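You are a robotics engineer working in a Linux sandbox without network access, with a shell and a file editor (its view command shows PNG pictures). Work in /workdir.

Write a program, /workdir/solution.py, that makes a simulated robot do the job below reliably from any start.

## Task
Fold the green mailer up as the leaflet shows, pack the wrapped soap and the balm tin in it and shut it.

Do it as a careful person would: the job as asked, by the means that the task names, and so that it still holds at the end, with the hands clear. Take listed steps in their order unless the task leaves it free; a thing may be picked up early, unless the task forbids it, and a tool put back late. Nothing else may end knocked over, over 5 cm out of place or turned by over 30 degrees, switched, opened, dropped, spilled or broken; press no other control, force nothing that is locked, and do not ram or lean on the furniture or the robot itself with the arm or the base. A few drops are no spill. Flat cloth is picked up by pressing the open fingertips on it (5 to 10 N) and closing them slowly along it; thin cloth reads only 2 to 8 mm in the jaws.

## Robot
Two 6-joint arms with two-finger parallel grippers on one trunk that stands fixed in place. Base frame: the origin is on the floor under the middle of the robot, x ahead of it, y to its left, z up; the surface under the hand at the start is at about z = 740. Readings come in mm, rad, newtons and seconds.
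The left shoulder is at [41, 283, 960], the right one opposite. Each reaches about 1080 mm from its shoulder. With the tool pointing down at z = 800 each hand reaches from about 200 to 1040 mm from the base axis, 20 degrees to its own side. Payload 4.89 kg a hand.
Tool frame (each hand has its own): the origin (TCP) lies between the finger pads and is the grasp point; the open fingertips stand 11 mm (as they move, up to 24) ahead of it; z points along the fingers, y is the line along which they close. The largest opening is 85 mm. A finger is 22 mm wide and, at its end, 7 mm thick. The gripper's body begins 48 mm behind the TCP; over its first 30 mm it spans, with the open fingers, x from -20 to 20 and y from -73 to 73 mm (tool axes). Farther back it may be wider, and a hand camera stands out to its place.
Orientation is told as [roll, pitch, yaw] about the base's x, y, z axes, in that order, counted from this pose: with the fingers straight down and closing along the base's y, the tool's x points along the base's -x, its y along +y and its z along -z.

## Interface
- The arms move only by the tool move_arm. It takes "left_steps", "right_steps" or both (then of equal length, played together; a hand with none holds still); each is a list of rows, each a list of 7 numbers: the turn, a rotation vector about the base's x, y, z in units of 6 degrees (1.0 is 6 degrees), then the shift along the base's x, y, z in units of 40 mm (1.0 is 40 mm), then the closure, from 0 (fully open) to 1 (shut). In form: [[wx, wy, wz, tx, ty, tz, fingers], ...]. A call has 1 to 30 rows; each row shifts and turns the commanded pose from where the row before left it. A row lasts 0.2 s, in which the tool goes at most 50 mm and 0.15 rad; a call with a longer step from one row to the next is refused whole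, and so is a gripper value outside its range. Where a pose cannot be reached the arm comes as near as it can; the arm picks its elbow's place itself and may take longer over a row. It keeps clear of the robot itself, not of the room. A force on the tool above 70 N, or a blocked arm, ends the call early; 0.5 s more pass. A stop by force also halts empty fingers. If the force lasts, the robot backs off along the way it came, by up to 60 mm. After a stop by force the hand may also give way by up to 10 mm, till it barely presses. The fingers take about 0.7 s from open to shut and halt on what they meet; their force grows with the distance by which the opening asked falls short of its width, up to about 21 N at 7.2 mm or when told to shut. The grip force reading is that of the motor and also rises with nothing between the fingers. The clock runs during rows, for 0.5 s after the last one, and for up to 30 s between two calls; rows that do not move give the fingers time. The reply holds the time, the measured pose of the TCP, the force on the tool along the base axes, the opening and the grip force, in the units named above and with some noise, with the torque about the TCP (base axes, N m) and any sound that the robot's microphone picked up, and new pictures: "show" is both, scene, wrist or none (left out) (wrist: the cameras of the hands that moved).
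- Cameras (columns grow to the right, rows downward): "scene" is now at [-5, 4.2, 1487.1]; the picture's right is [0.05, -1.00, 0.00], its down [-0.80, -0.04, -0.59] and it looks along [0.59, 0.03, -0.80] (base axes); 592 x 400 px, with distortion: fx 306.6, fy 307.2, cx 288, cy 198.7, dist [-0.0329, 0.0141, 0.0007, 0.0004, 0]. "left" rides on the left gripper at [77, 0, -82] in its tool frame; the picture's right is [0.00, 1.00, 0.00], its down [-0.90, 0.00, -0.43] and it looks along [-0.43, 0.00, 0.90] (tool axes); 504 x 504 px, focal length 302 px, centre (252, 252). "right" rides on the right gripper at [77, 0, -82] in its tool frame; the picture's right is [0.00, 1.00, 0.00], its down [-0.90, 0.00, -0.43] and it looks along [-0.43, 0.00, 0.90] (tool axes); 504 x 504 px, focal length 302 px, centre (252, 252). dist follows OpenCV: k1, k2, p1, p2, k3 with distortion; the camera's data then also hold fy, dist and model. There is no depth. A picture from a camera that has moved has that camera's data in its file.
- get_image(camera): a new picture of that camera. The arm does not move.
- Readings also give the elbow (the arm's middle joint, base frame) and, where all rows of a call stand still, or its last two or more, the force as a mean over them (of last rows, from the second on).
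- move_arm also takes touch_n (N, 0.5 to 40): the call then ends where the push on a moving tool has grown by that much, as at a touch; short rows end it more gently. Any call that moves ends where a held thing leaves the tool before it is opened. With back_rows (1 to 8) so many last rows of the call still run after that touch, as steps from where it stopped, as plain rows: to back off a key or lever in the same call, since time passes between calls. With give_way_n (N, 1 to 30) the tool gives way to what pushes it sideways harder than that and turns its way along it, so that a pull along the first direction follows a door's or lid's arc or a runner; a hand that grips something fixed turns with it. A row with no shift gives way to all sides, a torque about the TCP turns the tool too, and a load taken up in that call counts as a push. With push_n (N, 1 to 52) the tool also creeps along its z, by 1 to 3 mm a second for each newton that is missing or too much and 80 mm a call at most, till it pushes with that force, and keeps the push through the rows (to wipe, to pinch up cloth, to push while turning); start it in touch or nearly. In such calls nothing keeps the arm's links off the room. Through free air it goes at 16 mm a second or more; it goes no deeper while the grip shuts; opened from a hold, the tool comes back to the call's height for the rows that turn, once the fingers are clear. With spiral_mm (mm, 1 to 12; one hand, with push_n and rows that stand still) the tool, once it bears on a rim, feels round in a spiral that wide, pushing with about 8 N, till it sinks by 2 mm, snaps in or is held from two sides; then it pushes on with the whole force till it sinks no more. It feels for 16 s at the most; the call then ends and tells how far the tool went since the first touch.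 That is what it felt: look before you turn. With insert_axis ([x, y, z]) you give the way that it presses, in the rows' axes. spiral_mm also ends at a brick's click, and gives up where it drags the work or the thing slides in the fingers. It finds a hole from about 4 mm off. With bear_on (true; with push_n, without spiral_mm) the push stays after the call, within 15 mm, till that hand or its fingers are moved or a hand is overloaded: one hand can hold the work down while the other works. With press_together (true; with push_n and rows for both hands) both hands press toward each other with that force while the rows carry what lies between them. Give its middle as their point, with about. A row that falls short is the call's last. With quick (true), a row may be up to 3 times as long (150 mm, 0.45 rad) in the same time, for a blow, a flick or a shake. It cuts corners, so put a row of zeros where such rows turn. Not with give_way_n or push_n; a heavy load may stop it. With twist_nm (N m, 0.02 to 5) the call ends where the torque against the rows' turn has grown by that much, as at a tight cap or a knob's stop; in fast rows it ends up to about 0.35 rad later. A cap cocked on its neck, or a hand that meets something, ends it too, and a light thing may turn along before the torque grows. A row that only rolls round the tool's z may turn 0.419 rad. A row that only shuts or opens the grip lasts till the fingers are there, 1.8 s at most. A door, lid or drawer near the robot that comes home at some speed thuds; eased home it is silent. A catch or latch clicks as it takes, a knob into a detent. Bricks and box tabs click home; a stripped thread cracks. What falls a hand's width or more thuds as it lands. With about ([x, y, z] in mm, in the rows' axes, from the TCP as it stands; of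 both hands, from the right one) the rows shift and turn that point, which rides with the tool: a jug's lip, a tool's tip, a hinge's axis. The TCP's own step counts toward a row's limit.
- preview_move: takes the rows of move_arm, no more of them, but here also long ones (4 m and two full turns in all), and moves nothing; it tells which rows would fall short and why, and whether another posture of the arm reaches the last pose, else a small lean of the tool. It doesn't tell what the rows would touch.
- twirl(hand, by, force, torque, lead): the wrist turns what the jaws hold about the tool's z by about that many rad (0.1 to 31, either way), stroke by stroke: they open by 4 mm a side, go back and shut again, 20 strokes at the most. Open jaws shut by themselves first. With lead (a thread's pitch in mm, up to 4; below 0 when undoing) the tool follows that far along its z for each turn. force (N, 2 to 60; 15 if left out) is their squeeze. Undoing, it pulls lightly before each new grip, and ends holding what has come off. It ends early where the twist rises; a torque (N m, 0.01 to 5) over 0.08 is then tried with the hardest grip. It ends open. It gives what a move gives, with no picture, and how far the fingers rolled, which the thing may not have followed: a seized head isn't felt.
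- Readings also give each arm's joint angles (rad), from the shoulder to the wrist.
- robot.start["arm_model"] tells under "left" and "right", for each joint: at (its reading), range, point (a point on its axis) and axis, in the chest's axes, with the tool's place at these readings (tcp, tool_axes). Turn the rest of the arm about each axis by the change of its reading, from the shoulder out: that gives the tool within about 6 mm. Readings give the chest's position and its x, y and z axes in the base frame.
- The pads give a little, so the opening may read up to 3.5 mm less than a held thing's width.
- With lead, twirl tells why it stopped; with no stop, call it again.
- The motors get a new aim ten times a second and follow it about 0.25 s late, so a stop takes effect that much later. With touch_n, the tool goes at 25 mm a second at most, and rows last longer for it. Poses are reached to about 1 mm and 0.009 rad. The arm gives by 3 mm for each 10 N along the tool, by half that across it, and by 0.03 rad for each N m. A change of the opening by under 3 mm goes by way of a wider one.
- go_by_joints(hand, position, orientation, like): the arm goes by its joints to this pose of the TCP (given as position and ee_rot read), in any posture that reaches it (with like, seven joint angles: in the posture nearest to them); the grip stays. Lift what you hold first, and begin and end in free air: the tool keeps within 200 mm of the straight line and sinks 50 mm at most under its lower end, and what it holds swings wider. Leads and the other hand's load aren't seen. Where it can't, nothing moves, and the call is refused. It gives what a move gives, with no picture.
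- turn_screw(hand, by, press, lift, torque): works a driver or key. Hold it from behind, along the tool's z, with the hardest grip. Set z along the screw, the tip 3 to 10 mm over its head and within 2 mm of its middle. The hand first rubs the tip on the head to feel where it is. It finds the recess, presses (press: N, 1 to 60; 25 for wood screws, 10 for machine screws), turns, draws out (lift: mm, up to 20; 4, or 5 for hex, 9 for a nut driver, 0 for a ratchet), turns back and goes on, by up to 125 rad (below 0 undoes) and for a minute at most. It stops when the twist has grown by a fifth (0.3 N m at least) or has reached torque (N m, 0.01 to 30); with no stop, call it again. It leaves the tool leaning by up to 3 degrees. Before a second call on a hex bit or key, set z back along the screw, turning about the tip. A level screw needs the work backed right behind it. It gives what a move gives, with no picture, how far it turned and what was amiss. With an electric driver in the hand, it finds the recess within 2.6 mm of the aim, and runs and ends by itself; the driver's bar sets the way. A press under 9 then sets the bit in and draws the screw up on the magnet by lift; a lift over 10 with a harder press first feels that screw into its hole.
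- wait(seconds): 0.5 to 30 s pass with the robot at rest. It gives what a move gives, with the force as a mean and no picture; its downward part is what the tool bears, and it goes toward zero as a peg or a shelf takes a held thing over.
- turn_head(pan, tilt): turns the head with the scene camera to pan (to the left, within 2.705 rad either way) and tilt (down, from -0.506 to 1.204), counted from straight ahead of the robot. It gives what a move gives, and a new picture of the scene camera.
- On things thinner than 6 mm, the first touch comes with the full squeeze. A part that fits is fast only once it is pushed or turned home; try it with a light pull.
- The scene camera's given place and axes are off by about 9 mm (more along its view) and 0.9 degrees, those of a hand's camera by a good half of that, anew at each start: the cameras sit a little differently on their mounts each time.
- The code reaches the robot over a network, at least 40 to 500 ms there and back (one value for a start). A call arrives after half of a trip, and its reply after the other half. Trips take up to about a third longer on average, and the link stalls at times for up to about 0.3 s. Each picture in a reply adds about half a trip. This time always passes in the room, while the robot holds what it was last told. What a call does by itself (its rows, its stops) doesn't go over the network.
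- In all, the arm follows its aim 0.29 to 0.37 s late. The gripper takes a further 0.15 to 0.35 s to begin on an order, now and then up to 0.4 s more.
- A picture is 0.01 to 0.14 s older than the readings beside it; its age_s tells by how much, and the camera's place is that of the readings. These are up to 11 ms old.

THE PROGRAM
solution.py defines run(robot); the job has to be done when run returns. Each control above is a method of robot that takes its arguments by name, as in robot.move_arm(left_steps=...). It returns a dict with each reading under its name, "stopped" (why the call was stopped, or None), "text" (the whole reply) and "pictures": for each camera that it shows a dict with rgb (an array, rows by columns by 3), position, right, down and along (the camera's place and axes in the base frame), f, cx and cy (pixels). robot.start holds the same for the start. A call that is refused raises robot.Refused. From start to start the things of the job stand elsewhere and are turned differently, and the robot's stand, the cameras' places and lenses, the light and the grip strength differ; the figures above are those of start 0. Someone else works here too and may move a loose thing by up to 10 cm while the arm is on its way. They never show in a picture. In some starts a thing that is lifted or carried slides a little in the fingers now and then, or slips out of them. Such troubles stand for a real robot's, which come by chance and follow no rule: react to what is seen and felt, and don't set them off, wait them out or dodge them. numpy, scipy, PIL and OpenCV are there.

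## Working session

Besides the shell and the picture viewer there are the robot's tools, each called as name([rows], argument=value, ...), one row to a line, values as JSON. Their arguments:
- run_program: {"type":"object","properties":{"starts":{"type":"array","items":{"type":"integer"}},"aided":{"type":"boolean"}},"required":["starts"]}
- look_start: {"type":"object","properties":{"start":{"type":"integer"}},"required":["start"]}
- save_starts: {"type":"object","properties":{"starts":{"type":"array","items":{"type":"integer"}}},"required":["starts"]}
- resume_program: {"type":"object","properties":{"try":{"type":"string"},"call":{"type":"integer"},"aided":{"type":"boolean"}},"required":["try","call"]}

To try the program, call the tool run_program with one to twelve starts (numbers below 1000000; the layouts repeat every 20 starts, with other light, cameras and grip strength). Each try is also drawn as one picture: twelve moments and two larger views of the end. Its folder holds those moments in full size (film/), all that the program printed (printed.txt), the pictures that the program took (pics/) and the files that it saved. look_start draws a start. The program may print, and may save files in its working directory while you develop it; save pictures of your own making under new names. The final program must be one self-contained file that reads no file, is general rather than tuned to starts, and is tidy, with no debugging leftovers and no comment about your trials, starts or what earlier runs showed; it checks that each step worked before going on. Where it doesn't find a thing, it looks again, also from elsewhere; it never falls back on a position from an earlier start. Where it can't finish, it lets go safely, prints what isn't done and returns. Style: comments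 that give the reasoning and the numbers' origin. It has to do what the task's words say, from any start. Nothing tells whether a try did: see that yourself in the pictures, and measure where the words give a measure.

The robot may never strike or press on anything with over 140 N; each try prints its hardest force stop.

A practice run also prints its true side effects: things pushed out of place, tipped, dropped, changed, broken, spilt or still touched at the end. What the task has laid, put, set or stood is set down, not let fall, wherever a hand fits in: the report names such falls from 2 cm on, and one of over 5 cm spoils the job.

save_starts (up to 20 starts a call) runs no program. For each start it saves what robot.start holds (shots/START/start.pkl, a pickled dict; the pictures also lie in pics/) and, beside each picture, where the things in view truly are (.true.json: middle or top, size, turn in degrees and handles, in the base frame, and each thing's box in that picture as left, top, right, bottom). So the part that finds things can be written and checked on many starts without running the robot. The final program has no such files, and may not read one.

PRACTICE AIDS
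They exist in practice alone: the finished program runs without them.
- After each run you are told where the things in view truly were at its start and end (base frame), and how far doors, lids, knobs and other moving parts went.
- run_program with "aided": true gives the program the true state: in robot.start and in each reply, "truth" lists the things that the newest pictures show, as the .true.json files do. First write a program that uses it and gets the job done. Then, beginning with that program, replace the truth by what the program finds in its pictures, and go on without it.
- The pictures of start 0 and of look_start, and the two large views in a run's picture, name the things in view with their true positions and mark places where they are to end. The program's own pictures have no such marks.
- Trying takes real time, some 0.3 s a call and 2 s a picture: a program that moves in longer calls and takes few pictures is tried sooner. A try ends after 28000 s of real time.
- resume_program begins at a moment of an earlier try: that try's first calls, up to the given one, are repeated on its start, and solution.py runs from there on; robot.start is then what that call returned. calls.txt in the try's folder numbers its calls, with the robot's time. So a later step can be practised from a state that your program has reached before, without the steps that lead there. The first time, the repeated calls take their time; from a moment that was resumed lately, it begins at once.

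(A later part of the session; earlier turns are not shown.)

run_program(starts=[400,402,403,404,405,406,408,409,413,416,418,419], aided=true)

```text
start 400: the program ran to its end; ended at 779 s after 356 calls; force stops 0; side effects: none; picture: runs/041_start400/film.png
truly, at the start (base frame, mm): green mailer middle [616.0, -50.0, 741.0], turned 74.0 degrees; wrapped soap middle [428.0, 369.0, 750.0], turned 40.0 degrees; green mailer inside top [612.0, -49.0, 742.0], turned 74.0 degrees; balm tin middle [525.0, -326.0, 749.0], turned 74.0 degrees; green mailer right inner wall middle [669.0, 134.0, 741.0], turned to 0.0 degrees (shut 90.0, open 0.0); green mailer right wall top middle [660.0, 101.0, 741.0], turned to 0.0 degrees (shut 90.0, open 0.0); green mailer right outer wall middle [650.0, 69.0, 741.0], turned to -0.0 degrees (shut 90.0, open 0.0); green mailer right back ear middle [565.0, 83.0, 741.0], turned to 0.0 degrees (shut 90.0, open 0.0); green mailer left wall top middle [573.0, -201.0, 741.0], turned to 0.0 degrees (shut 90.0, open 0.0); green mailer left inner wall middle [564.0, -233.0, 741.0], turned to 0.0 degrees (shut 90.0, open 0.0); green mailer left outer wall middle [582.0, -168.0, 741.0], turned to -0.0 degrees (shut 90.0, open 0.0); green mailer left back ear middle [502.0, -135.0, 741.0], turned to 0.0 degrees (shut 90.0, open 0.0); green mailer right front ear middle [731.0, 35.0, 741.0], turned to -0.0 degrees (shut 90.0, open 0.0); green mailer right lid wing middle [477.0, 101.0, 741.0], turned to 0.0 degrees (shut 90.0, open 0.0); green mailer left lid wing middle [418.0, -104.0, 741.0], turned to 0.0 degrees (shut 90.0, open 0.0); green mailer left front ear middle [668.0, -182.0, 741.0], turned to -0.0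 degrees (shut 90.0, open 0.0)
truly, at the end (base frame, mm): green mailer middle [535.0, -123.0, 741.0], turned -89.0 degrees; wrapped soap middle [538.0, -104.0, 752.0], turned 1.0 degrees; balm tin middle [560.0, -167.0, 751.0], turned 76.0 degrees; green mailer right wall top middle [538.0, -212.0, 805.0], turned to 93.8 degrees (shut 90.0, open 0.0); green mailer right outer wall middle [538.0, -214.0, 773.0], turned to 89.6 degrees (shut 90.0, open 0.0); green mailer right lid wing middle [540.0, -203.0, 780.0], turned to 97.5 degrees (shut 90.0, open 0.0); green mailer right back ear middle [570.0, -211.0, 772.0], turned to 89.5 degrees (shut 90.0, open 0.0); green mailer right inner wall middle [537.0, -209.0, 773.0], turned to 85.5 degrees (shut 90.0, open 0.0); green mailer right front ear middle [505.0, -213.0, 773.0], turned to 89.5 degrees (shut 90.0, open 0.0); green mailer lid middle [538.0, -123.0, 804.0], turned to 93.0 degrees (shut 90.0, open 0.0); leaflet middle [871.0, 409.0, 873.0], turned -79.0 degrees; green mailer back wall middle [592.0, -122.0, 773.0], turned to 88.5 degrees (shut 90.0, open 0.0); green mailer tuck flap middle [482.0, -125.0, 773.0], turned to 86.3 degrees (shut 90.0, open 0.0); green mailer front wall middle [477.0, -125.0, 773.0], turned to 86.7 degrees (shut 90.0, open 0.0); green mailer left wall top middle [533.0, -35.0, 805.0], turned to 91.7 degrees (shut 90.0, open 0.0)
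truly, parts that move: green mailer right inner wall turns from 90 (shut) to 0 (open) degrees: 0 at the start, 0 to 129.1 on the way, 85.5 at the end; green mailer right wall top turns from 90 (shut) to 0 (open) degrees: 0 at the start, 0 to 96.8 on the way, 93.8 at the end; green mailer right outer wall turns from 90 (shut) to 0 (open) degrees: -0 at the start, -0 to 90.5 on the way, 89.6 at the end; green mailer right back ear turns from 90 (shut) to 0 (open) degrees: 0 at the start, -38.7 to 161.8 on the way, 89.5 at the end; green mailer left wall top turns from 90 (shut) to 0 (open) degrees: 0 at the start, 0 to 93.9 on the way, 91.7 at the end; green mailer left inner wall turns from 90 (shut) to 0 (open) degrees: 0 at the start, -0.1 to 129.1 on the way, 87.6 at the end; green mailer left outer wall turns from 90 (shut) to 0 (open) degrees: -0 at the start, -0.1 to 90.5 on the way, 89.6 at the end; green mailer left back ear turns from 90 (shut) to 0 (open) degrees: 0 at the start, -38.6 to 162.3 on the way, 89.5 at the end
The mailer is folded, packed and shut.

start 402: the program ran to its end; ended at 718 s after 357 calls; force stops 1, the hardest at 70 N; side effects: none; picture: runs/041_start402/film.png
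truly, at the start (base frame, mm): green mailer middle [620.0, 14.0, 741.0], turned 142.0 degrees; wrapped soap middle [702.0, 352.0, 750.0], turned -64.0 degrees; green mailer inside top [618.0, 11.0, 742.0], turned 142.0 degrees; balm tin middle [821.0, -192.0, 749.0], turned 92.0 degrees; green mailer left lid wing middle [595.0, -190.0, 741.0], turned to 0.0 degrees (shut 90.0, open 0.0); green mailer tuck flap middle [460.0, -188.0, 741.0], turned to -0.0 degrees (shut 90.0, open 0.0); green mailer lid middle [512.0, -123.0, 741.0], turned to -0.0 degrees (shut 90.0, open 0.0); green mailer back wall middle [566.0, -55.0, 741.0], turned to -0.0 degrees (shut 90.0, open 0.0); green mailer left back ear middle [656.0, -124.0, 741.0], turned to 0.0 degrees (shut 90.0, open 0.0); green mailer right lid wing middle [428.0, -57.0, 741.0], turned to 0.0 degrees (shut 90.0, open 0.0); green mailer right back ear middle [478.0, 17.0, 741.0], turned to 0.0 degrees (shut 90.0, open 0.0); green mailer right front ear middle [585.0, 152.0, 741.0], turned to -0.0 degrees (shut 90.0, open 0.0); green mailer left outer wall middle [717.0, -62.0, 741.0], turned to -0.0 degrees (shut 90.0, open 0.0); green mailer left wall top middle [744.0, -83.0, 741.0], turned to 0.0 degrees (shut 90.0, open 0.0); leaflet middle [920.0, 290.0, 873.0], turned -77.0 degrees; green mailer left inner wall middle [770.0, -104.0, 741.0], turned to 0.0 degrees (shut 90.0, open 0.0)
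truly, at the end (base frame, mm): green mailer middle [561.0, -134.0, 741.0], turned -91.0 degrees; wrapped soap middle [563.0, -116.0, 752.0], turned -1.0 degrees; balm tin middle [585.0, -180.0, 751.0], turned 97.0 degrees; green mailer right wall top middle [559.0, -223.0, 805.0], turned to 93.0 degrees (shut 90.0, open 0.0); green mailer right outer wall middle [559.0, -225.0, 773.0], turned to 89.6 degrees (shut 90.0, open 0.0); green mailer right lid wing middle [561.0, -214.0, 781.0], turned to 96.3 degrees (shut 90.0, open 0.0); green mailer right inner wall middle [559.0, -220.0, 773.0], turned to 86.4 degrees (shut 90.0, open 0.0); green mailer right back ear middle [591.0, -223.0, 772.0], turned to 89.5 degrees (shut 90.0, open 0.0); green mailer right front ear middle [526.0, -222.0, 773.0], turned to 89.5 degrees (shut 90.0, open 0.0); green mailer lid middle [564.0, -134.0, 805.0], turned to 92.1 degrees (shut 90.0, open 0.0); green mailer tuck flap middle [508.0, -133.0, 776.0], turned to 87.0 degrees (shut 90.0, open 0.0); green mailer back wall middle [618.0, -135.0, 773.0], turned to 88.0 degrees (shut 90.0, open 0.0); green mailer front wall middle [503.0, -133.0, 773.0], turned to 86.3 degrees (shut 90.0, open 0.0); leaflet middle [920.0, 290.0, 873.0], turned -77.0 degrees; green mailer left wall top middle [563.0, -45.0, 805.0], turned to 91.4 degrees (shut 90.0, open 0.0)
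truly, parts that move: green mailer left lid wing turns from 90 (shut) to 0 (open) degrees: 0 at the start, 0 to 171.9 on the way, 97.7 at the end; green mailer tuck flap turns from 90 (shut) to 0 (open) degrees: -0 at the start, -0 to 104.4 on the way, 87 at the end; green mailer lid turns from 90 (shut) to 0 (open) degrees: -0 at the start, -4.9 to 92.1 on the way, 92.1 at the end; green mailer back wall turns from 90 (shut) to 0 (open) degrees: -0 at the start, -0.1 to 156.5 on the way, 88 at the end; green mailer left back ear turns from 90 (shut) to 0 (open) degrees: 0 at the start, -38.9 to 162.6 on the way, 89.6 at the end; green mailer right lid wing turns from 90 (shut) to 0 (open) degrees: 0 at the start, 0 to 169.7 on the way, 96.3 at the end; green mailer right back ear turns from 90 (shut) to 0 (open) degrees: 0 at the start, -38.9 to 160.6 on the way, 89.5 at the end; green mailer right front ear turns from 90 (shut) to 0 (open) degrees: -0 at the start, -29 to 165.4 on the way, 89.5 at the end
The mailer is folded, packed and shut.

start 403: the program ran to its end; ended at 734 s after 332 calls; force stops 0; side effects: none; picture: runs/041_start403/film.png
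truly, at the start (base frame, mm): green mailer middle [631.0, -169.0, 741.0], turned -35.0 degrees; wrapped soap middle [486.0, 57.0, 750.0], turned 161.0 degrees; green mailer inside top [633.0, -166.0, 742.0], turned -35.0 degrees; balm tin middle [626.0, -440.0, 749.0], turned 42.0 degrees; green mailer left back ear middle [588.0, -34.0, 741.0], turned to 0.0 degrees (shut 90.0, open 0.0); green mailer left lid wing middle [645.0, 36.0, 741.0], turned to 0.0 degrees (shut 90.0, open 0.0); green mailer right front ear middle [674.0, -305.0, 741.0], turned to -0.0 degrees (shut 90.0, open 0.0); green mailer left wall top middle [502.0, -79.0, 741.0], turned to 0.0 degrees (shut 90.0, open 0.0); green mailer left inner wall middle [474.0, -60.0, 741.0], turned to 0.0 degrees (shut 90.0, open 0.0); green mailer left outer wall middle [530.0, -99.0, 741.0], turned to -0.0 degrees (shut 90.0, open 0.0); green mailer back wall middle [681.0, -97.0, 741.0], turned to -0.0 degrees (shut 90.0, open 0.0); green mailer lid middle [731.0, -26.0, 741.0], turned to -0.0 degrees (shut 90.0, open 0.0); green mailer front wall middle [581.0, -241.0, 741.0], turned to 0.0 degrees (shut 90.0, open 0.0); green mailer right inner wall middle [787.0, -279.0, 741.0], turned to 0.0 degrees (shut 90.0, open 0.0); green mailer right wall top middle [760.0, -260.0, 741.0], turned to 0.0 degrees (shut 90.0, open 0.0); green mailer right outer wall middle [732.0, -240.0, 741.0], turned to -0.0 degrees (shut 90.0, open 0.0)
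truly, at the end (base frame, mm): green mailer middle [572.0, -134.0, 741.0], turned -87.0 degrees; wrapped soap middle [576.0, -115.0, 752.0], turned -177.0 degrees; balm tin middle [598.0, -179.0, 751.0], turned 47.0 degrees; green mailer right wall top middle [576.0, -222.0, 805.0], turned to 84.5 degrees (shut 90.0, open 0.0); green mailer right outer wall middle [576.0, -225.0, 773.0], turned to 89.6 degrees (shut 90.0, open 0.0); green mailer right front ear middle [544.0, -224.0, 772.0], turned to 89.5 degrees (shut 90.0, open 0.0); green mailer right lid wing middle [580.0, -213.0, 780.0], turned to 97.4 degrees (shut 90.0, open 0.0); green mailer right inner wall middle [576.0, -220.0, 774.0], turned to 94.8 degrees (shut 90.0, open 0.0); green mailer right back ear middle [609.0, -221.0, 773.0], turned to 89.5 degrees (shut 90.0, open 0.0); green mailer lid middle [576.0, -134.0, 804.0], turned to 93.6 degrees (shut 90.0, open 0.0); green mailer tuck flap middle [520.0, -136.0, 775.0], turned to 85.5 degrees (shut 90.0, open 0.0); green mailer front wall middle [514.0, -137.0, 773.0], turned to 87.4 degrees (shut 90.0, open 0.0); green mailer back wall middle [629.0, -131.0, 773.0], turned to 86.9 degrees (shut 90.0, open 0.0); green mailer left wall top middle [567.0, -45.0, 805.0], turned to 93.5 degrees (shut 90.0, open 0.0)
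truly, parts that move: green mailer left back ear turns from 90 (shut) to 0 (open) degrees: 0 at the start, -38 to 159.9 on the way, 89.6 at the end; green mailer left lid wing turns from 90 (shut) to 0 (open) degrees: 0 at the start, 0 to 171.9 on the way, 98.2 at the end; green mailer right front ear turns from 90 (shut) to 0 (open) degrees: -0 at the start, -33 to 161.8 on the way, 89.5 at the end; green mailer left wall top turns from 90 (shut) to 0 (open) degrees: 0 at the start, 0 to 95.6 on the way, 93.5 at the end; green mailer left inner wall turns from 90 (shut) to 0 (open) degrees: 0 at the start, 0 to 130.4 on the way, 85.9 at the end; green mailer left outer wall turns from 90 (shut) to 0 (open) degrees: -0 at the start, -0.1 to 90.5 on the way, 89.6 at the end; green mailer back wall turns from 90 (shut) to 0 (open) degrees: -0 at the start, -0 to 156.2 on the way, 86.9 at the end; green mailer lid turns from 90 (shut) to 0 (open) degrees: -0 at the start, -4.1 to 93.7 on the way, 93.6 at the end
The mailer is folded, packed and shut.

start 404: the program ran to its end; ended at 687 s after 332 calls; force stops 0; side effects: none; picture: runs/041_start404/film.png
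truly, at the start (base frame, mm): green mailer middle [504.0, -155.0, 741.0], turned -23.0 degrees; wrapped soap middle [422.0, 154.0, 750.0], turned 59.0 degrees; green mailer inside top [505.0, -151.0, 742.0], turned -23.0 degrees; balm tin middle [336.0, -281.0, 749.0], turned -16.0 degrees; green mailer right front ear middle [573.0, -279.0, 741.0], turned to -0.0 degrees (shut 90.0, open 0.0); green mailer right wall top middle [648.0, -217.0, 741.0], turned to 0.0 degrees (shut 90.0, open 0.0); green mailer right inner wall middle [679.0, -231.0, 741.0], turned to 0.0 degrees (shut 90.0, open 0.0); green mailer tuck flap middle [607.0, 83.0, 741.0], turned to -0.0 degrees (shut 90.0, open 0.0); green mailer right outer wall middle [617.0, -204.0, 741.0], turned to -0.0 degrees (shut 90.0, open 0.0); green mailer left lid wing middle [476.0, 49.0, 741.0], turned to 0.0 degrees (shut 90.0, open 0.0); green mailer front wall middle [469.0, -235.0, 741.0], turned to 0.0 degrees (shut 90.0, open 0.0); green mailer lid middle [573.0, 6.0, 741.0], turned to -0.0 degrees (shut 90.0, open 0.0); green mailer left back ear middle [434.0, -30.0, 741.0], turned to 0.0 degrees (shut 90.0, open 0.0); green mailer back wall middle [539.0, -74.0, 741.0], turned to -0.0 degrees (shut 90.0, open 0.0); green mailer right lid wing middle [672.0, -36.0, 741.0], turned to 0.0 degrees (shut 90.0, open 0.0); green mailer right back ear middle [642.0, -120.0, 741.0], turned to 0.0 degrees (shut 90.0, open 0.0)
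truly, at the end (base frame, mm): green mailer middle [525.0, -135.0, 741.0], turned -88.0 degrees; wrapped soap middle [529.0, -117.0, 752.0], turned 2.0 degrees; balm tin middle [551.0, -179.0, 751.0], turned -17.0 degrees; leaflet middle [786.0, 332.0, 873.0], turned -106.0 degrees; green mailer right wall top middle [529.0, -223.0, 805.0], turned to 86.7 degrees (shut 90.0, open 0.0); green mailer right outer wall middle [529.0, -226.0, 773.0], turned to 89.6 degrees (shut 90.0, open 0.0); green mailer right lid wing middle [530.0, -214.0, 781.0], turned to 96.1 degrees (shut 90.0, open 0.0); green mailer right inner wall middle [529.0, -221.0, 774.0], turned to 92.6 degrees (shut 90.0, open 0.0); green mailer right front ear middle [495.0, -225.0, 773.0], turned to 89.5 degrees (shut 90.0, open 0.0); green mailer lid middle [528.0, -135.0, 805.0], turned to 91.9 degrees (shut 90.0, open 0.0); green mailer back wall middle [582.0, -132.0, 773.0], turned to 88.3 degrees (shut 90.0, open 0.0); green mailer tuck flap middle [472.0, -137.0, 776.0], turned to 87.3 degrees (shut 90.0, open 0.0); green mailer front wall middle [467.0, -137.0, 773.0], turned to 86.2 degrees (shut 90.0, open 0.0); green mailer left wall top middle [522.0, -46.0, 805.0], turned to 93.3 degrees (shut 90.0, open 0.0)
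truly, parts that move: green mailer right front ear turns from 90 (shut) to 0 (open) degrees: -0 at the start, -27.6 to 165.7 on the way, 89.5 at the end; green mailer right wall top turns from 90 (shut) to 0 (open) degrees: 0 at the start, 0 to 89.2 on the way, 86.7 at the end; green mailer right inner wall turns from 90 (shut) to 0 (open) degrees: 0 at the start, 0 to 128.8 on the way, 92.6 at the end; green mailer tuck flap turns from 90 (shut) to 0 (open) degrees: -0 at the start, -0 to 107.1 on the way, 87.3 at the end; green mailer right outer wall turns from 90 (shut) to 0 (open) degrees: -0 at the start, -0.1 to 90.5 on the way, 89.6 at the end; green mailer left lid wing turns from 90 (shut) to 0 (open) degrees: 0 at the start, 0 to 172 on the way, 98.1 at the end; green mailer front wall turns from 90 (shut) to 0 (open) degrees: 0 at the start, 0 to 153.4 on the way, 86.2 at the end; green mailer lid turns from 90 (shut) to 0 (open) degrees: -0 at the start, -5.1 to 91.9 on the way, 91.9 at the end
The mailer is folded, packed and shut.

start 405: the program ran to its end; ended at 821 s after 367 calls; force stops 1, the hardest at 70 N; side effects: none; picture: runs/041_start405/film.png
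truly, at the start (base frame, mm): green mailer middle [637.0, 135.0, 741.0], turned 177.0 degrees; wrapped soap middle [677.0, 443.0, 750.0], turned -173.0 degrees; green mailer inside top [637.0, 131.0, 742.0], turned 177.0 degrees; balm tin middle [627.0, -234.0, 749.0], turned 80.0 degrees; green mailer tuck flap middle [622.0, -123.0, 741.0], turned to -0.0 degrees (shut 90.0, open 0.0); green mailer right lid wing middle [520.0, -34.0, 741.0], turned to 0.0 degrees (shut 90.0, open 0.0); green mailer lid middle [627.0, -40.0, 741.0], turned to -0.0 degrees (shut 90.0, open 0.0); green mailer right back ear middle [519.0, 55.0, 741.0], turned to 0.0 degrees (shut 90.0, open 0.0); green mailer back wall middle [632.0, 47.0, 741.0], turned to -0.0 degrees (shut 90.0, open 0.0); green mailer left lid wing middle [733.0, -47.0, 741.0], turned to 0.0 degrees (shut 90.0, open 0.0); green mailer right front ear middle [529.0, 228.0, 741.0], turned to -0.0 degrees (shut 90.0, open 0.0); green mailer front wall middle [642.0, 222.0, 741.0], turned to 0.0 degrees (shut 90.0, open 0.0); leaflet middle [917.0, 408.0, 873.0], turned -79.0 degrees; green mailer left back ear middle [745.0, 42.0, 741.0], turned to 0.0 degrees (shut 90.0, open 0.0); green mailer right outer wall middle [514.0, 142.0, 741.0], turned to -0.0 degrees (shut 90.0, open 0.0); green mailer right wall top middle [480.0, 144.0, 741.0], turned to 0.0 degrees (shut 90.0, open 0.0)
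truly, at the end (base frame, mm): green mailer middle [533.0, -133.0, 741.0], turned -90.0 degrees; wrapped soap middle [534.0, -112.0, 752.0], turned 180.0 degrees; balm tin middle [559.0, -177.0, 751.0], turned 91.0 degrees; green mailer right wall top middle [533.0, -222.0, 805.0], turned to 93.8 degrees (shut 90.0, open 0.0); green mailer right outer wall middle [532.0, -224.0, 773.0], turned to 89.6 degrees (shut 90.0, open 0.0); green mailer right lid wing middle [536.0, -213.0, 781.0], turned to 95.9 degrees (shut 90.0, open 0.0); green mailer right back ear middle [565.0, -222.0, 773.0], turned to 89.5 degrees (shut 90.0, open 0.0); green mailer right inner wall middle [533.0, -219.0, 773.0], turned to 85.6 degrees (shut 90.0, open 0.0); green mailer right front ear middle [500.0, -222.0, 773.0], turned to 89.5 degrees (shut 90.0, open 0.0); green mailer lid middle [537.0, -133.0, 805.0], turned to 93.3 degrees (shut 90.0, open 0.0); green mailer back wall middle [591.0, -133.0, 773.0], turned to 87.1 degrees (shut 90.0, open 0.0); green mailer tuck flap middle [481.0, -133.0, 775.0], turned to 85.8 degrees (shut 90.0, open 0.0); green mailer front wall middle [475.0, -133.0, 773.0], turned to 87.1 degrees (shut 90.0, open 0.0); leaflet middle [917.0, 408.0, 873.0], turned -79.0 degrees; green mailer left wall top middle [534.0, -44.0, 805.0], turned to 91.0 degrees (shut 90.0, open 0.0)
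truly, parts that move: green mailer tuck flap turns from 90 (shut) to 0 (open) degrees: -0 at the start, -0 to 105.9 on the way, 85.8 at the end; green mailer right lid wing turns from 90 (shut) to 0 (open) degrees: 0 at the start, 0 to 167.8 on the way, 95.9 at the end; green mailer lid turns from 90 (shut) to 0 (open) degrees: -0 at the start, -6.6 to 93.3 on the way, 93.3 at the end; green mailer right back ear turns from 90 (shut) to 0 (open) degrees: 0 at the start, -37.3 to 165 on the way, 89.5 at the end; green mailer back wall turns from 90 (shut) to 0 (open) degrees: -0 at the start, -0.1 to 155.9 on the way, 87.1 at the end; green mailer left lid wing turns from 90 (shut) to 0 (open) degrees: 0 at the start, 0 to 172 on the way, 97.2 at the end; green mailer right front ear turns from 90 (shut) to 0 (open) degrees: -0 at the start, -30.7 to 165 on the way, 89.5 at the end; green mailer front wall turns from 90 (shut) to 0 (open) degrees: 0 at the start, 0 to 154.6 on the way, 87.1 at the end
The mailer is folded, packed and shut.

start 406: the program ran to its end; ended at 706 s after 352 calls; force stops 1, the hardest at 70 N; side effects: none; picture: runs/041_start406/film.png
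truly, at the start (base frame, mm): green mailer middle [522.0, -26.0, 741.0], turned -82.0 degrees; wrapped soap middle [431.0, 237.0, 750.0], turned -143.0 degrees; green mailer inside top [526.0, -25.0, 742.0], turned -82.0 degrees; balm tin middle [432.0, -360.0, 749.0], turned -89.0 degrees; leaflet middle [794.0, 360.0, 873.0], turned -108.0 degrees; green mailer left lid wing middle [681.0, 104.0, 741.0], turned to 0.0 degrees (shut 90.0, open 0.0); green mailer left back ear middle [591.0, 98.0, 741.0], turned to 0.0 degrees (shut 90.0, open 0.0); green mailer left inner wall middle [495.0, 163.0, 741.0], turned to 0.0 degrees (shut 90.0, open 0.0); green mailer left wall top middle [500.0, 130.0, 741.0], turned to 0.0 degrees (shut 90.0, open 0.0); green mailer left outer wall middle [504.0, 96.0, 741.0], turned to -0.0 degrees (shut 90.0, open 0.0); green mailer right inner wall middle [548.0, -215.0, 741.0], turned to 0.0 degrees (shut 90.0, open 0.0); green mailer right wall top middle [544.0, -182.0, 741.0], turned to 0.0 degrees (shut 90.0, open 0.0); green mailer lid middle [695.0, -2.0, 741.0], turned to -0.0 degrees (shut 90.0, open 0.0); green mailer back wall middle [609.0, -14.0, 741.0], turned to -0.0 degrees (shut 90.0, open 0.0); green mailer right outer wall middle [539.0, -148.0, 741.0], turned to -0.0 degrees (shut 90.0, open 0.0); green mailer tuck flap middle [778.0, 10.0, 741.0], turned to -0.0 degrees (shut 90.0, open 0.0)
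truly, at the end (base frame, mm): green mailer middle [533.0, -121.0, 741.0], turned -90.0 degrees; wrapped soap middle [533.0, -102.0, 752.0], turned -179.0 degrees; balm tin middle [557.0, -163.0, 751.0], turned -90.0 degrees; leaflet middle [794.0, 360.0, 873.0], turned -108.0 degrees; green mailer right wall top middle [532.0, -209.0, 805.0], turned to 93.2 degrees (shut 90.0, open 0.0); green mailer right outer wall middle [532.0, -212.0, 773.0], turned to 89.6 degrees (shut 90.0, open 0.0); green mailer right lid wing middle [534.0, -200.0, 781.0], turned to 96.7 degrees (shut 90.0, open 0.0); green mailer right back ear middle [565.0, -209.0, 772.0], turned to 89.5 degrees (shut 90.0, open 0.0); green mailer right inner wall middle [532.0, -207.0, 773.0], turned to 86.1 degrees (shut 90.0, open 0.0); green mailer right front ear middle [499.0, -209.0, 773.0], turned to 89.5 degrees (shut 90.0, open 0.0); green mailer lid middle [535.0, -121.0, 805.0], turned to 91.8 degrees (shut 90.0, open 0.0); green mailer back wall middle [589.0, -121.0, 773.0], turned to 88.4 degrees (shut 90.0, open 0.0); green mailer tuck flap middle [480.0, -121.0, 776.0], turned to 87.4 degrees (shut 90.0, open 0.0); green mailer front wall middle [475.0, -121.0, 773.0], turned to 86.3 degrees (shut 90.0, open 0.0); green mailer left wall top middle [533.0, -32.0, 805.0], turned to 93.4 degrees (shut 90.0, open 0.0); green mailer left outer wall middle [533.0, -30.0, 773.0], turned to 89.6 degrees (shut 90.0, open 0.0)
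truly, parts that move: green mailer left lid wing turns from 90 (shut) to 0 (open) degrees: 0 at the start, 0 to 172 on the way, 98.3 at the end; green mailer left back ear turns from 90 (shut) to 0 (open) degrees: 0 at the start, -42 to 163.4 on the way, 89.5 at the end; green mailer left inner wall turns from 90 (shut) to 0 (open) degrees: 0 at the start, -0.1 to 128.3 on the way, 85.9 at the end; green mailer left wall top turns from 90 (shut) to 0 (open) degrees: 0 at the start, -0.1 to 95.5 on the way, 93.4 at the end; green mailer left outer wall turns from 90 (shut) to 0 (open) degrees: -0 at the start, -0.2 to 90.5 on the way, 89.6 at the end; green mailer right inner wall turns from 90 (shut) to 0 (open) degrees: 0 at the start, -0.1 to 127.7 on the way, 86.1 at the end; green mailer right wall top turns from 90 (shut) to 0 (open) degrees: 0 at the start, 0 to 95.5 on the way, 93.2 at the end; green mailer lid turns from 90 (shut) to 0 (open) degrees: -0 at the start, -6.1 to 91.8 on the way, 91.8 at the end
The mailer is folded, packed and shut.

start 408: the program ran to its end; ended at 644 s after 316 calls; force stops 0; side effects: none; picture: runs/041_start408/film.png
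truly, at the start (base frame, mm): green mailer middle [636.0, 109.0, 741.0], turned -151.0 degrees; wrapped soap middle [526.0, 391.0, 750.0], turned 51.0 degrees; green mailer inside top [638.0, 105.0, 742.0], turned -151.0 degrees; balm tin middle [625.0, -194.0, 749.0], turned 120.0 degrees; green mailer left front ear middle [693.0, 239.0, 741.0], turned to -0.0 degrees (shut 90.0, open 0.0); green mailer front wall middle [594.0, 185.0, 741.0], turned to 0.0 degrees (shut 90.0, open 0.0); green mailer left outer wall middle [744.0, 168.0, 741.0], turned to -0.0 degrees (shut 90.0, open 0.0); green mailer left wall top middle [774.0, 185.0, 741.0], turned to 0.0 degrees (shut 90.0, open 0.0); green mailer right front ear middle [495.0, 129.0, 741.0], turned to -0.0 degrees (shut 90.0, open 0.0); green mailer right lid wing middle [628.0, -97.0, 741.0], turned to 0.0 degrees (shut 90.0, open 0.0); green mailer left inner wall middle [803.0, 201.0, 741.0], turned to 0.0 degrees (shut 90.0, open 0.0); green mailer right back ear middle [579.0, -22.0, 741.0], turned to 0.0 degrees (shut 90.0, open 0.0); green mailer right inner wall middle [469.0, 16.0, 741.0], turned to 0.0 degrees (shut 90.0, open 0.0); green mailer right wall top middle [499.0, 32.0, 741.0], turned to 0.0 degrees (shut 90.0, open 0.0); green mailer right outer wall middle [529.0, 49.0, 741.0], turned to -0.0 degrees (shut 90.0, open 0.0); green mailer left back ear middle [777.0, 88.0, 741.0], turned to 0.0 degrees (shut 90.0, open 0.0)
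truly, at the end (base frame, mm): green mailer middle [548.0, -135.0, 741.0], turned -92.0 degrees; wrapped soap middle [552.0, -116.0, 752.0], turned -1.0 degrees; balm tin middle [571.0, -179.0, 751.0], turned 123.0 degrees; green mailer right wall top middle [545.0, -223.0, 805.0], turned to 93.0 degrees (shut 90.0, open 0.0); green mailer right outer wall middle [545.0, -226.0, 773.0], turned to 89.6 degrees (shut 90.0, open 0.0); green mailer right lid wing middle [548.0, -215.0, 781.0], turned to 95.3 degrees (shut 90.0, open 0.0); green mailer right inner wall middle [545.0, -221.0, 773.0], turned to 86.3 degrees (shut 90.0, open 0.0); green mailer right front ear middle [512.0, -222.0, 773.0], turned to 89.5 degrees (shut 90.0, open 0.0); green mailer lid middle [551.0, -135.0, 805.0], turned to 92.5 degrees (shut 90.0, open 0.0); green mailer back wall middle [605.0, -137.0, 773.0], turned to 87.9 degrees (shut 90.0, open 0.0); green mailer tuck flap middle [495.0, -133.0, 775.0], turned to 86.7 degrees (shut 90.0, open 0.0); green mailer front wall middle [490.0, -133.0, 773.0], turned to 86.8 degrees (shut 90.0, open 0.0); green mailer left wall top middle [551.0, -46.0, 805.0], turned to 91.4 degrees (shut 90.0, open 0.0)
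truly, parts that move: green mailer left front ear turns from 90 (shut) to 0 (open) degrees: -0 at the start, -30.7 to 165.3 on the way, 89.5 at the end; green mailer front wall turns from 90 (shut) to 0 (open) degrees: 0 at the start, 0 to 154.5 on the way, 86.8 at the end; green mailer left outer wall turns from 90 (shut) to 0 (open) degrees: -0 at the start, -0.1 to 90.5 on the way, 89.6 at the end; green mailer left wall top turns from 90 (shut) to 0 (open) degrees: 0 at the start, 0 to 93.6 on the way, 91.4 at the end; green mailer right front ear turns from 90 (shut) to 0 (open) degrees: -0 at the start, -30.6 to 167.5 on the way, 89.5 at the end; green mailer right lid wing turns from 90 (shut) to 0 (open) degrees: 0 at the start, 0 to 168 on the way, 95.3 at the end; green mailer left inner wall turns from 90 (shut) to 0 (open) degrees: 0 at the start, 0 to 130.1 on the way, 87.9 at the end; green mailer right back ear turns from 90 (shut) to 0 (open) degrees: 0 at the start, -36.9 to 161.4 on the way, 89.5 at the end
The mailer is folded, packed and shut.

start 409: the program ran to its end; ended at 715 s after 326 calls; force stops 0; side effects: none; picture: runs/041_start409/film.png
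truly, at the start (base frame, mm): green mailer middle [588.0, 13.0, 741.0], turned -106.0 degrees; wrapped soap middle [618.0, 370.0, 750.0], turned -75.0 degrees; green mailer inside top [592.0, 12.0, 742.0], turned -106.0 degrees; balm tin middle [582.0, -242.0, 749.0], turned 21.0 degrees; green mailer right wall top middle [543.0, -138.0, 741.0], turned to 0.0 degrees (shut 90.0, open 0.0); green mailer right inner wall middle [534.0, -170.0, 741.0], turned to 0.0 degrees (shut 90.0, open 0.0); green mailer right outer wall middle [553.0, -105.0, 741.0], turned to -0.0 degrees (shut 90.0, open 0.0); green mailer right back ear middle [639.0, -120.0, 741.0], turned to 0.0 degrees (shut 90.0, open 0.0); green mailer right front ear middle [473.0, -71.0, 741.0], turned to -0.0 degrees (shut 90.0, open 0.0); green mailer left inner wall middle [642.0, 196.0, 741.0], turned to 0.0 degrees (shut 90.0, open 0.0); green mailer left wall top middle [632.0, 164.0, 741.0], turned to 0.0 degrees (shut 90.0, open 0.0); leaflet middle [950.0, 500.0, 873.0], turned -99.0 degrees; green mailer front wall middle [504.0, 38.0, 741.0], turned to 0.0 degrees (shut 90.0, open 0.0); green mailer back wall middle [672.0, -12.0, 741.0], turned to -0.0 degrees (shut 90.0, open 0.0); green mailer right lid wing middle [726.0, -139.0, 741.0], turned to 0.0 degrees (shut 90.0, open 0.0); green mailer left outer wall middle [623.0, 131.0, 741.0], turned to -0.0 degrees (shut 90.0, open 0.0)
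truly, at the end (base frame, mm): green mailer middle [567.0, -124.0, 741.0], turned -88.0 degrees; wrapped soap middle [565.0, -105.0, 752.0], turned 2.0 degrees; balm tin middle [596.0, -169.0, 751.0], turned 36.0 degrees; green mailer right wall top middle [570.0, -212.0, 805.0], turned to 92.8 degrees (shut 90.0, open 0.0); green mailer right outer wall middle [570.0, -215.0, 773.0], turned to 89.6 degrees (shut 90.0, open 0.0); green mailer right front ear middle [537.0, -213.0, 773.0], turned to 89.5 degrees (shut 90.0, open 0.0); green mailer right lid wing middle [572.0, -203.0, 780.0], turned to 97.7 degrees (shut 90.0, open 0.0); green mailer right inner wall middle [570.0, -209.0, 773.0], turned to 86.5 degrees (shut 90.0, open 0.0); green mailer right back ear middle [602.0, -211.0, 772.0], turned to 89.5 degrees (shut 90.0, open 0.0); green mailer lid middle [569.0, -123.0, 804.0], turned to 92.5 degrees (shut 90.0, open 0.0); green mailer tuck flap middle [513.0, -126.0, 773.0], turned to 86.8 degrees (shut 90.0, open 0.0); green mailer front wall middle [509.0, -126.0, 773.0], turned to 86.3 degrees (shut 90.0, open 0.0); green mailer back wall middle [623.0, -121.0, 773.0], turned to 88.8 degrees (shut 90.0, open 0.0); green mailer left wall top middle [563.0, -35.0, 805.0], turned to 91.7 degrees (shut 90.0, open 0.0)
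truly, parts that move: green mailer right wall top turns from 90 (shut) to 0 (open) degrees: 0 at the start, 0 to 95.8 on the way, 92.8 at the end; green mailer right inner wall turns from 90 (shut) to 0 (open) degrees: 0 at the start, 0 to 129.3 on the way, 86.5 at the end; green mailer right outer wall turns from 90 (shut) to 0 (open) degrees: -0 at the start, -0.1 to 90.4 on the way, 89.6 at the end; green mailer right back ear turns from 90 (shut) to 0 (open) degrees: 0 at the start, -41.7 to 162.1 on the way, 89.5 at the end; green mailer right front ear turns from 90 (shut) to 0 (open) degrees: -0 at the start, -27.7 to 167.5 on the way, 89.5 at the end; green mailer left inner wall turns from 90 (shut) to 0 (open) degrees: 0 at the start, -0.1 to 129.8 on the way, 87.7 at the end; green mailer left wall top turns from 90 (shut) to 0 (open) degrees: 0 at the start, -0.1 to 93.5 on the way, 91.7 at the end; green mailer front wall turns from 90 (shut) to 0 (open) degrees: 0 at the start, 0 to 153.5 on the way, 86.3 at the end
The mailer is folded, packed and shut.

start 413: the program ran to its end; ended at 730 s after 338 calls; force stops 0; side effects: none; picture: runs/041_start413/film.png
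truly, at the start (base frame, mm): green mailer middle [527.0, 81.0, 741.0], turned -168.0 degrees; wrapped soap middle [525.0, 337.0, 750.0], turned -128.0 degrees; green mailer inside top [528.0, 77.0, 742.0], turned -168.0 degrees; balm tin middle [529.0, -277.0, 749.0], turned -46.0 degrees; green mailer tuck flap middle [579.0, -172.0, 741.0], turned to -0.0 degrees (shut 90.0, open 0.0); green mailer lid middle [562.0, -90.0, 741.0], turned to -0.0 degrees (shut 90.0, open 0.0); green mailer left front ear middle [620.0, 189.0, 741.0], turned to -0.0 degrees (shut 90.0, open 0.0); green mailer left lid wing middle [667.0, -69.0, 741.0], turned to 0.0 degrees (shut 90.0, open 0.0); green mailer front wall middle [509.0, 167.0, 741.0], turned to 0.0 degrees (shut 90.0, open 0.0); green mailer back wall middle [545.0, -5.0, 741.0], turned to -0.0 degrees (shut 90.0, open 0.0); green mailer right lid wing middle [458.0, -113.0, 741.0], turned to 0.0 degrees (shut 90.0, open 0.0); green mailer left back ear middle [655.0, 20.0, 741.0], turned to 0.0 degrees (shut 90.0, open 0.0); leaflet middle [825.0, 404.0, 873.0], turned -94.0 degrees; green mailer left outer wall middle [647.0, 106.0, 741.0], turned to -0.0 degrees (shut 90.0, open 0.0); green mailer left wall top middle [681.0, 113.0, 741.0], turned to 0.0 degrees (shut 90.0, open 0.0); green mailer left inner wall middle [714.0, 120.0, 741.0], turned to 0.0 degrees (shut 90.0, open 0.0)
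truly, at the end (base frame, mm): green mailer middle [527.0, -134.0, 741.0], turned -91.0 degrees; wrapped soap middle [529.0, -115.0, 752.0], turned 179.0 degrees; balm tin middle [551.0, -177.0, 751.0], turned -42.0 degrees; green mailer right wall top middle [526.0, -222.0, 805.0], turned to 92.4 degrees (shut 90.0, open 0.0); green mailer right back ear middle [558.0, -223.0, 772.0], turned to 89.5 degrees (shut 90.0, open 0.0); green mailer right outer wall middle [526.0, -225.0, 773.0], turned to 89.6 degrees (shut 90.0, open 0.0); green mailer right lid wing middle [529.0, -213.0, 780.0], turned to 96.7 degrees (shut 90.0, open 0.0); green mailer right inner wall middle [526.0, -220.0, 773.0], turned to 86.9 degrees (shut 90.0, open 0.0); green mailer right front ear middle [493.0, -222.0, 773.0], turned to 89.5 degrees (shut 90.0, open 0.0); leaflet middle [825.0, 404.0, 873.0], turned -94.0 degrees; green mailer lid middle [530.0, -134.0, 804.0], turned to 92.8 degrees (shut 90.0, open 0.0); green mailer back wall middle [584.0, -134.0, 773.0], turned to 87.9 degrees (shut 90.0, open 0.0); green mailer tuck flap middle [474.0, -133.0, 775.0], turned to 86.4 degrees (shut 90.0, open 0.0); green mailer front wall middle [469.0, -133.0, 773.0], turned to 86.8 degrees (shut 90.0, open 0.0); green mailer left wall top middle [527.0, -45.0, 805.0], turned to 92.1 degrees (shut 90.0, open 0.0)
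truly, parts that move: green mailer tuck flap turns from 90 (shut) to 0 (open) degrees: -0 at the start, -0 to 105 on the way, 86.4 at the end; green mailer lid turns from 90 (shut) to 0 (open) degrees: -0 at the start, -2.1 to 92.8 on the way, 92.8 at the end; green mailer left front ear turns from 90 (shut) to 0 (open) degrees: -0 at the start, -29.4 to 166.3 on the way, 89.5 at the end; green mailer left lid wing turns from 90 (shut) to 0 (open) degrees: 0 at the start, 0 to 171.2 on the way, 97.8 at the end; green mailer front wall turns from 90 (shut) to 0 (open) degrees: 0 at the start, 0 to 154.1 on the way, 86.8 at the end; green mailer back wall turns from 90 (shut) to 0 (open) degrees: -0 at the start, -0.1 to 157.6 on the way, 87.9 at the end; green mailer right lid wing turns from 90 (shut) to 0 (open) degrees: 0 at the start, 0 to 169.3 on the way, 96.7 at the end; green mailer left back ear turns from 90 (shut) to 0 (open) degrees: 0 at the start, -43.3 to 160.4 on the way, 89.5 at the end
The mailer is folded, packed and shut.

start 416: the program ran to its end; ended at 716 s after 354 calls; force stops 0; side effects: none; picture: runs/041_start416/film.png
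truly, at the start (base frame, mm): green mailer middle [563.0, 19.0, 741.0], turned 157.0 degrees; wrapped soap middle [469.0, 270.0, 750.0], turned -118.0 degrees; green mailer inside top [561.0, 15.0, 742.0], turned 157.0 degrees; balm tin middle [709.0, -375.0, 749.0], turned -162.0 degrees; green mailer left lid wing middle [591.0, -185.0, 741.0], turned to 0.0 degrees (shut 90.0, open 0.0); green mailer tuck flap middle [460.0, -219.0, 741.0], turned to -0.0 degrees (shut 90.0, open 0.0); green mailer lid middle [494.0, -142.0, 741.0], turned to -0.0 degrees (shut 90.0, open 0.0); green mailer left back ear middle [633.0, -106.0, 741.0], turned to 0.0 degrees (shut 90.0, open 0.0); green mailer back wall middle [528.0, -62.0, 741.0], turned to -0.0 degrees (shut 90.0, open 0.0); green mailer right front ear middle [493.0, 143.0, 741.0], turned to -0.0 degrees (shut 90.0, open 0.0); green mailer front wall middle [598.0, 99.0, 741.0], turned to 0.0 degrees (shut 90.0, open 0.0); green mailer right lid wing middle [395.0, -101.0, 741.0], turned to 0.0 degrees (shut 90.0, open 0.0); green mailer left wall top middle [707.0, -44.0, 741.0], turned to 0.0 degrees (shut 90.0, open 0.0); green mailer left outer wall middle [676.0, -30.0, 741.0], turned to -0.0 degrees (shut 90.0, open 0.0); green mailer left inner wall middle [738.0, -57.0, 741.0], turned to 0.0 degrees (shut 90.0, open 0.0); green mailer right outer wall middle [450.0, 67.0, 741.0], turned to -0.0 degrees (shut 90.0, open 0.0)
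truly, at the end (base frame, mm): green mailer middle [529.0, -126.0, 741.0], turned -92.0 degrees; wrapped soap middle [528.0, -106.0, 752.0], turned -2.0 degrees; balm tin middle [552.0, -169.0, 751.0], turned -162.0 degrees; green mailer right wall top middle [526.0, -215.0, 805.0], turned to 85.0 degrees (shut 90.0, open 0.0); green mailer right back ear middle [558.0, -216.0, 772.0], turned to 89.5 degrees (shut 90.0, open 0.0); green mailer right outer wall middle [526.0, -217.0, 773.0], turned to 89.6 degrees (shut 90.0, open 0.0); green mailer right lid wing middle [529.0, -205.0, 781.0], turned to 98.0 degrees (shut 90.0, open 0.0); green mailer right inner wall middle [526.0, -212.0, 774.0], turned to 94.3 degrees (shut 90.0, open 0.0); green mailer right front ear middle [493.0, -214.0, 773.0], turned to 89.5 degrees (shut 90.0, open 0.0); leaflet middle [839.0, 398.0, 873.0], turned -93.0 degrees; green mailer lid middle [532.0, -126.0, 805.0], turned to 92.7 degrees (shut 90.0, open 0.0); green mailer back wall middle [586.0, -128.0, 773.0], turned to 87.7 degrees (shut 90.0, open 0.0); green mailer tuck flap middle [476.0, -124.0, 775.0], turned to 86.5 degrees (shut 90.0, open 0.0); green mailer front wall middle [471.0, -124.0, 773.0], turned to 86.8 degrees (shut 90.0, open 0.0); green mailer left wall top middle [532.0, -37.0, 805.0], turned to 91.9 degrees (shut 90.0, open 0.0)
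truly, parts that move: green mailer left lid wing turns from 90 (shut) to 0 (open) degrees: 0 at the start, 0 to 172 on the way, 96.9 at the end; green mailer tuck flap turns from 90 (shut) to 0 (open) degrees: -0 at the start, -0 to 106 on the way, 86.5 at the end; green mailer lid turns from 90 (shut) to 0 (open) degrees: -0 at the start, -7.9 to 92.7 on the way, 92.7 at the end; green mailer left back ear turns from 90 (shut) to 0 (open) degrees: 0 at the start, -42.6 to 164.4 on the way, 89.5 at the end; green mailer back wall turns from 90 (shut) to 0 (open) degrees: -0 at the start, -0 to 157.4 on the way, 87.7 at the end; green mailer right front ear turns from 90 (shut) to 0 (open) degrees: -0 at the start, -32.5 to 166.6 on the way, 89.5 at the end; green mailer front wall turns from 90 (shut) to 0 (open) degrees: 0 at the start, 0 to 155.1 on the way, 86.8 at the end; green mailer right lid wing turns from 90 (shut) to 0 (open) degrees: 0 at the start, 0 to 171.8 on the way, 98 at the end
The mailer is folded, packed and shut.

start 418: the program ran to its end; ended at 669 s after 340 calls; force stops 0; side effects: none; picture: runs/041_start418/film.png
truly, at the start (base frame, mm): green mailer middle [517.0, -81.0, 741.0], turned 18.0 degrees; wrapped soap middle [596.0, 311.0, 750.0], turned -71.0 degrees; green mailer inside top [516.0, -77.0, 742.0], turned 18.0 degrees; balm tin middle [462.0, -315.0, 749.0], turned -75.0 degrees; leaflet middle [846.0, 260.0, 873.0], turned -103.0 degrees; green mailer front wall middle [545.0, -165.0, 741.0], turned to 0.0 degrees (shut 90.0, open 0.0); green mailer right lid wing middle [564.0, 119.0, 741.0], turned to 0.0 degrees (shut 90.0, open 0.0); green mailer right front ear middle [652.0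, -128.0, 741.0], turned to -0.0 degrees (shut 90.0, open 0.0); green mailer left front ear middle [437.0, -199.0, 741.0], turned to -0.0 degrees (shut 90.0, open 0.0); green mailer right back ear middle [598.0, 36.0, 741.0], turned to 0.0 degrees (shut 90.0, open 0.0); green mailer tuck flap middle [437.0, 164.0, 741.0], turned to -0.0 degrees (shut 90.0, open 0.0); green mailer lid middle [463.0, 85.0, 741.0], turned to -0.0 degrees (shut 90.0, open 0.0); green mailer right inner wall middle [699.0, -22.0, 741.0], turned to 0.0 degrees (shut 90.0, open 0.0); green mailer right wall top middle [667.0, -32.0, 741.0], turned to 0.0 degrees (shut 90.0, open 0.0); green mailer right outer wall middle [634.0, -43.0, 741.0], turned to -0.0 degrees (shut 90.0, open 0.0); green mailer back wall middle [490.0, 2.0, 741.0], turned to -0.0 degrees (shut 90.0, open 0.0)
truly, at the end (base frame, mm): green mailer middle [514.0, -169.0, 741.0], turned -89.0 degrees; wrapped soap middle [514.0, -151.0, 752.0], turned 1.0 degrees; balm tin middle [541.0, -213.0, 751.0], turned -72.0 degrees; green mailer right wall top middle [516.0, -258.0, 805.0], turned to 92.0 degrees (shut 90.0, open 0.0); green mailer right lid wing middle [519.0, -250.0, 781.0], turned to 95.1 degrees (shut 90.0, open 0.0); green mailer right back ear middle [549.0, -257.0, 772.0], turned to 89.5 degrees (shut 90.0, open 0.0); green mailer right outer wall middle [516.0, -260.0, 773.0], turned to 89.6 degrees (shut 90.0, open 0.0); green mailer right inner wall middle [516.0, -255.0, 773.0], turned to 87.3 degrees (shut 90.0, open 0.0); green mailer right front ear middle [483.0, -259.0, 773.0], turned to 89.5 degrees (shut 90.0, open 0.0); green mailer lid middle [518.0, -169.0, 805.0], turned to 92.1 degrees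 (shut 90.0, open 0.0); leaflet middle [846.0, 260.0, 873.0], turned -103.0 degrees; green mailer back wall middle [571.0, -168.0, 773.0], turned to 87.8 degrees (shut 90.0, open 0.0); green mailer tuck flap middle [462.0, -171.0, 776.0], turned to 87.0 degrees (shut 90.0, open 0.0); green mailer front wall middle [457.0, -171.0, 773.0], turned to 86.9 degrees (shut 90.0, open 0.0); green mailer left wall top middle [512.0, -81.0, 805.0], turned to 91.8 degrees (shut 90.0, open 0.0); green mailer left lid wing middle [515.0, -90.0, 781.0], turned to 97.6 degrees (shut 90.0, open 0.0)
truly, parts that move: green mailer front wall turns from 90 (shut) to 0 (open) degrees: 0 at the start, 0 to 155.2 on the way, 86.9 at the end; green mailer right lid wing turns from 90 (shut) to 0 (open) degrees: 0 at the start, 0 to 168 on the way, 95.1 at the end; green mailer right front ear turns from 90 (shut) to 0 (open) degrees: -0 at the start, -32.9 to 164.3 on the way, 89.5 at the end; green mailer left front ear turns from 90 (shut) to 0 (open) degrees: -0 at the start, -33 to 164.7 on the way, 89.5 at the end; green mailer right back ear turns from 90 (shut) to 0 (open) degrees: 0 at the start, -42.3 to 160.2 on the way, 89.5 at the end; green mailer tuck flap turns from 90 (shut) to 0 (open) degrees: -0 at the start, -0 to 105 on the way, 87 at the end; green mailer lid turns from 90 (shut) to 0 (open) degrees: -0 at the start, -5 to 92.1 on the way, 92.1 at the end; green mailer right inner wall turns from 90 (shut) to 0 (open) degrees: 0 at the start, 0 to 128.7 on the way, 87.3 at the end
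The mailer is folded, packed and shut.

start 419: the program ran to its end; ended at 692 s after 311 calls; force stops 0; side effects: none; picture: runs/041_start419/film.png
truly, at the start (base frame, mm): green mailer middle [441.0, -97.0, 741.0], turned -127.0 degrees; wrapped soap middle [487.0, 281.0, 750.0], turned -167.0 degrees; green mailer inside top [445.0, -99.0, 742.0], turned -127.0 degrees; balm tin middle [376.0, -428.0, 749.0], turned 52.0 degrees; green mailer right lid wing middle [519.0, -288.0, 741.0], turned to 0.0 degrees (shut 90.0, open 0.0); green mailer left inner wall middle [556.0, 56.0, 741.0], turned to 0.0 degrees (shut 90.0, open 0.0); green mailer left wall top middle [535.0, 29.0, 741.0], turned to 0.0 degrees (shut 90.0, open 0.0); green mailer left outer wall middle [515.0, 2.0, 741.0], turned to -0.0 degrees (shut 90.0, open 0.0); green mailer tuck flap middle [649.0, -251.0, 741.0], turned to -0.0 degrees (shut 90.0, open 0.0); green mailer left front ear middle [440.0, 45.0, 741.0], turned to -0.0 degrees (shut 90.0, open 0.0); green mailer left back ear middle [578.0, -58.0, 741.0], turned to 0.0 degrees (shut 90.0, open 0.0); green mailer lid middle [582.0, -201.0, 741.0], turned to -0.0 degrees (shut 90.0, open 0.0); green mailer right back ear middle [443.0, -239.0, 741.0], turned to 0.0 degrees (shut 90.0, open 0.0); green mailer left lid wing middle [646.0, -117.0, 741.0], turned to 0.0 degrees (shut 90.0, open 0.0); green mailer back wall middle [512.0, -150.0, 741.0], turned to -0.0 degrees (shut 90.0, open 0.0); green mailer front wall middle [371.0, -45.0, 741.0], turned to 0.0 degrees (shut 90.0, open 0.0)
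truly, at the end (base frame, mm): green mailer middle [519.0, -135.0, 741.0], turned -87.0 degrees; wrapped soap middle [521.0, -117.0, 752.0], turned -177.0 degrees; balm tin middle [547.0, -176.0, 751.0], turned 61.0 degrees; leaflet middle [790.0, 313.0, 873.0], turned -74.0 degrees; green mailer right wall top middle [524.0, -224.0, 805.0], turned to 91.1 degrees (shut 90.0, open 0.0); green mailer right outer wall middle [524.0, -226.0, 773.0], turned to 89.6 degrees (shut 90.0, open 0.0); green mailer right lid wing middle [526.0, -215.0, 780.0], turned to 95.3 degrees (shut 90.0, open 0.0); green mailer right back ear middle [556.0, -222.0, 772.0], turned to 89.5 degrees (shut 90.0, open 0.0); green mailer right inner wall middle [524.0, -221.0, 773.0], turned to 88.3 degrees (shut 90.0, open 0.0); green mailer right front ear middle [491.0, -226.0, 773.0], turned to 89.5 degrees (shut 90.0, open 0.0); green mailer lid middle [522.0, -135.0, 804.0], turned to 93.1 degrees (shut 90.0, open 0.0); green mailer back wall middle [576.0, -132.0, 773.0], turned to 88.4 degrees (shut 90.0, open 0.0); green mailer tuck flap middle [466.0, -138.0, 773.0], turned to 86.2 degrees (shut 90.0, open 0.0); green mailer front wall middle [461.0, -139.0, 773.0], turned to 86.7 degrees (shut 90.0, open 0.0); green mailer left wall top middle [514.0, -47.0, 805.0], turned to 92.3 degrees (shut 90.0, open 0.0)
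truly, parts that move: green mailer right lid wing turns from 90 (shut) to 0 (open) degrees: 0 at the start, 0 to 167 on the way, 95.3 at the end; green mailer left inner wall turns from 90 (shut) to 0 (open) degrees: 0 at the start, -0.1 to 129.2 on the way, 87 at the end; green mailer left wall top turns from 90 (shut) to 0 (open) degrees: 0 at the start, 0 to 94.4 on the way, 92.3 at the end; green mailer left outer wall turns from 90 (shut) to 0 (open) degrees: -0 at the start, -3.3 to 90.5 on the way, 89.6 at the end; green mailer tuck flap turns from 90 (shut) to 0 (open) degrees: -0 at the start, -0 to 104.2 on the way, 86.2 at the end; green mailer left front ear turns from 90 (shut) to 0 (open) degrees: -0 at the start, -29 to 167.1 on the way, 89.5 at the end; green mailer left back ear turns from 90 (shut) to 0 (open) degrees: 0 at the start, -40.7 to 160.6 on the way, 89.5 at the end; green mailer lid turns from 90 (shut) to 0 (open) degrees: -0 at the start, -4.9 to 93.1 on the way, 93.1 at the end
The mailer is folded, packed and shut.
```

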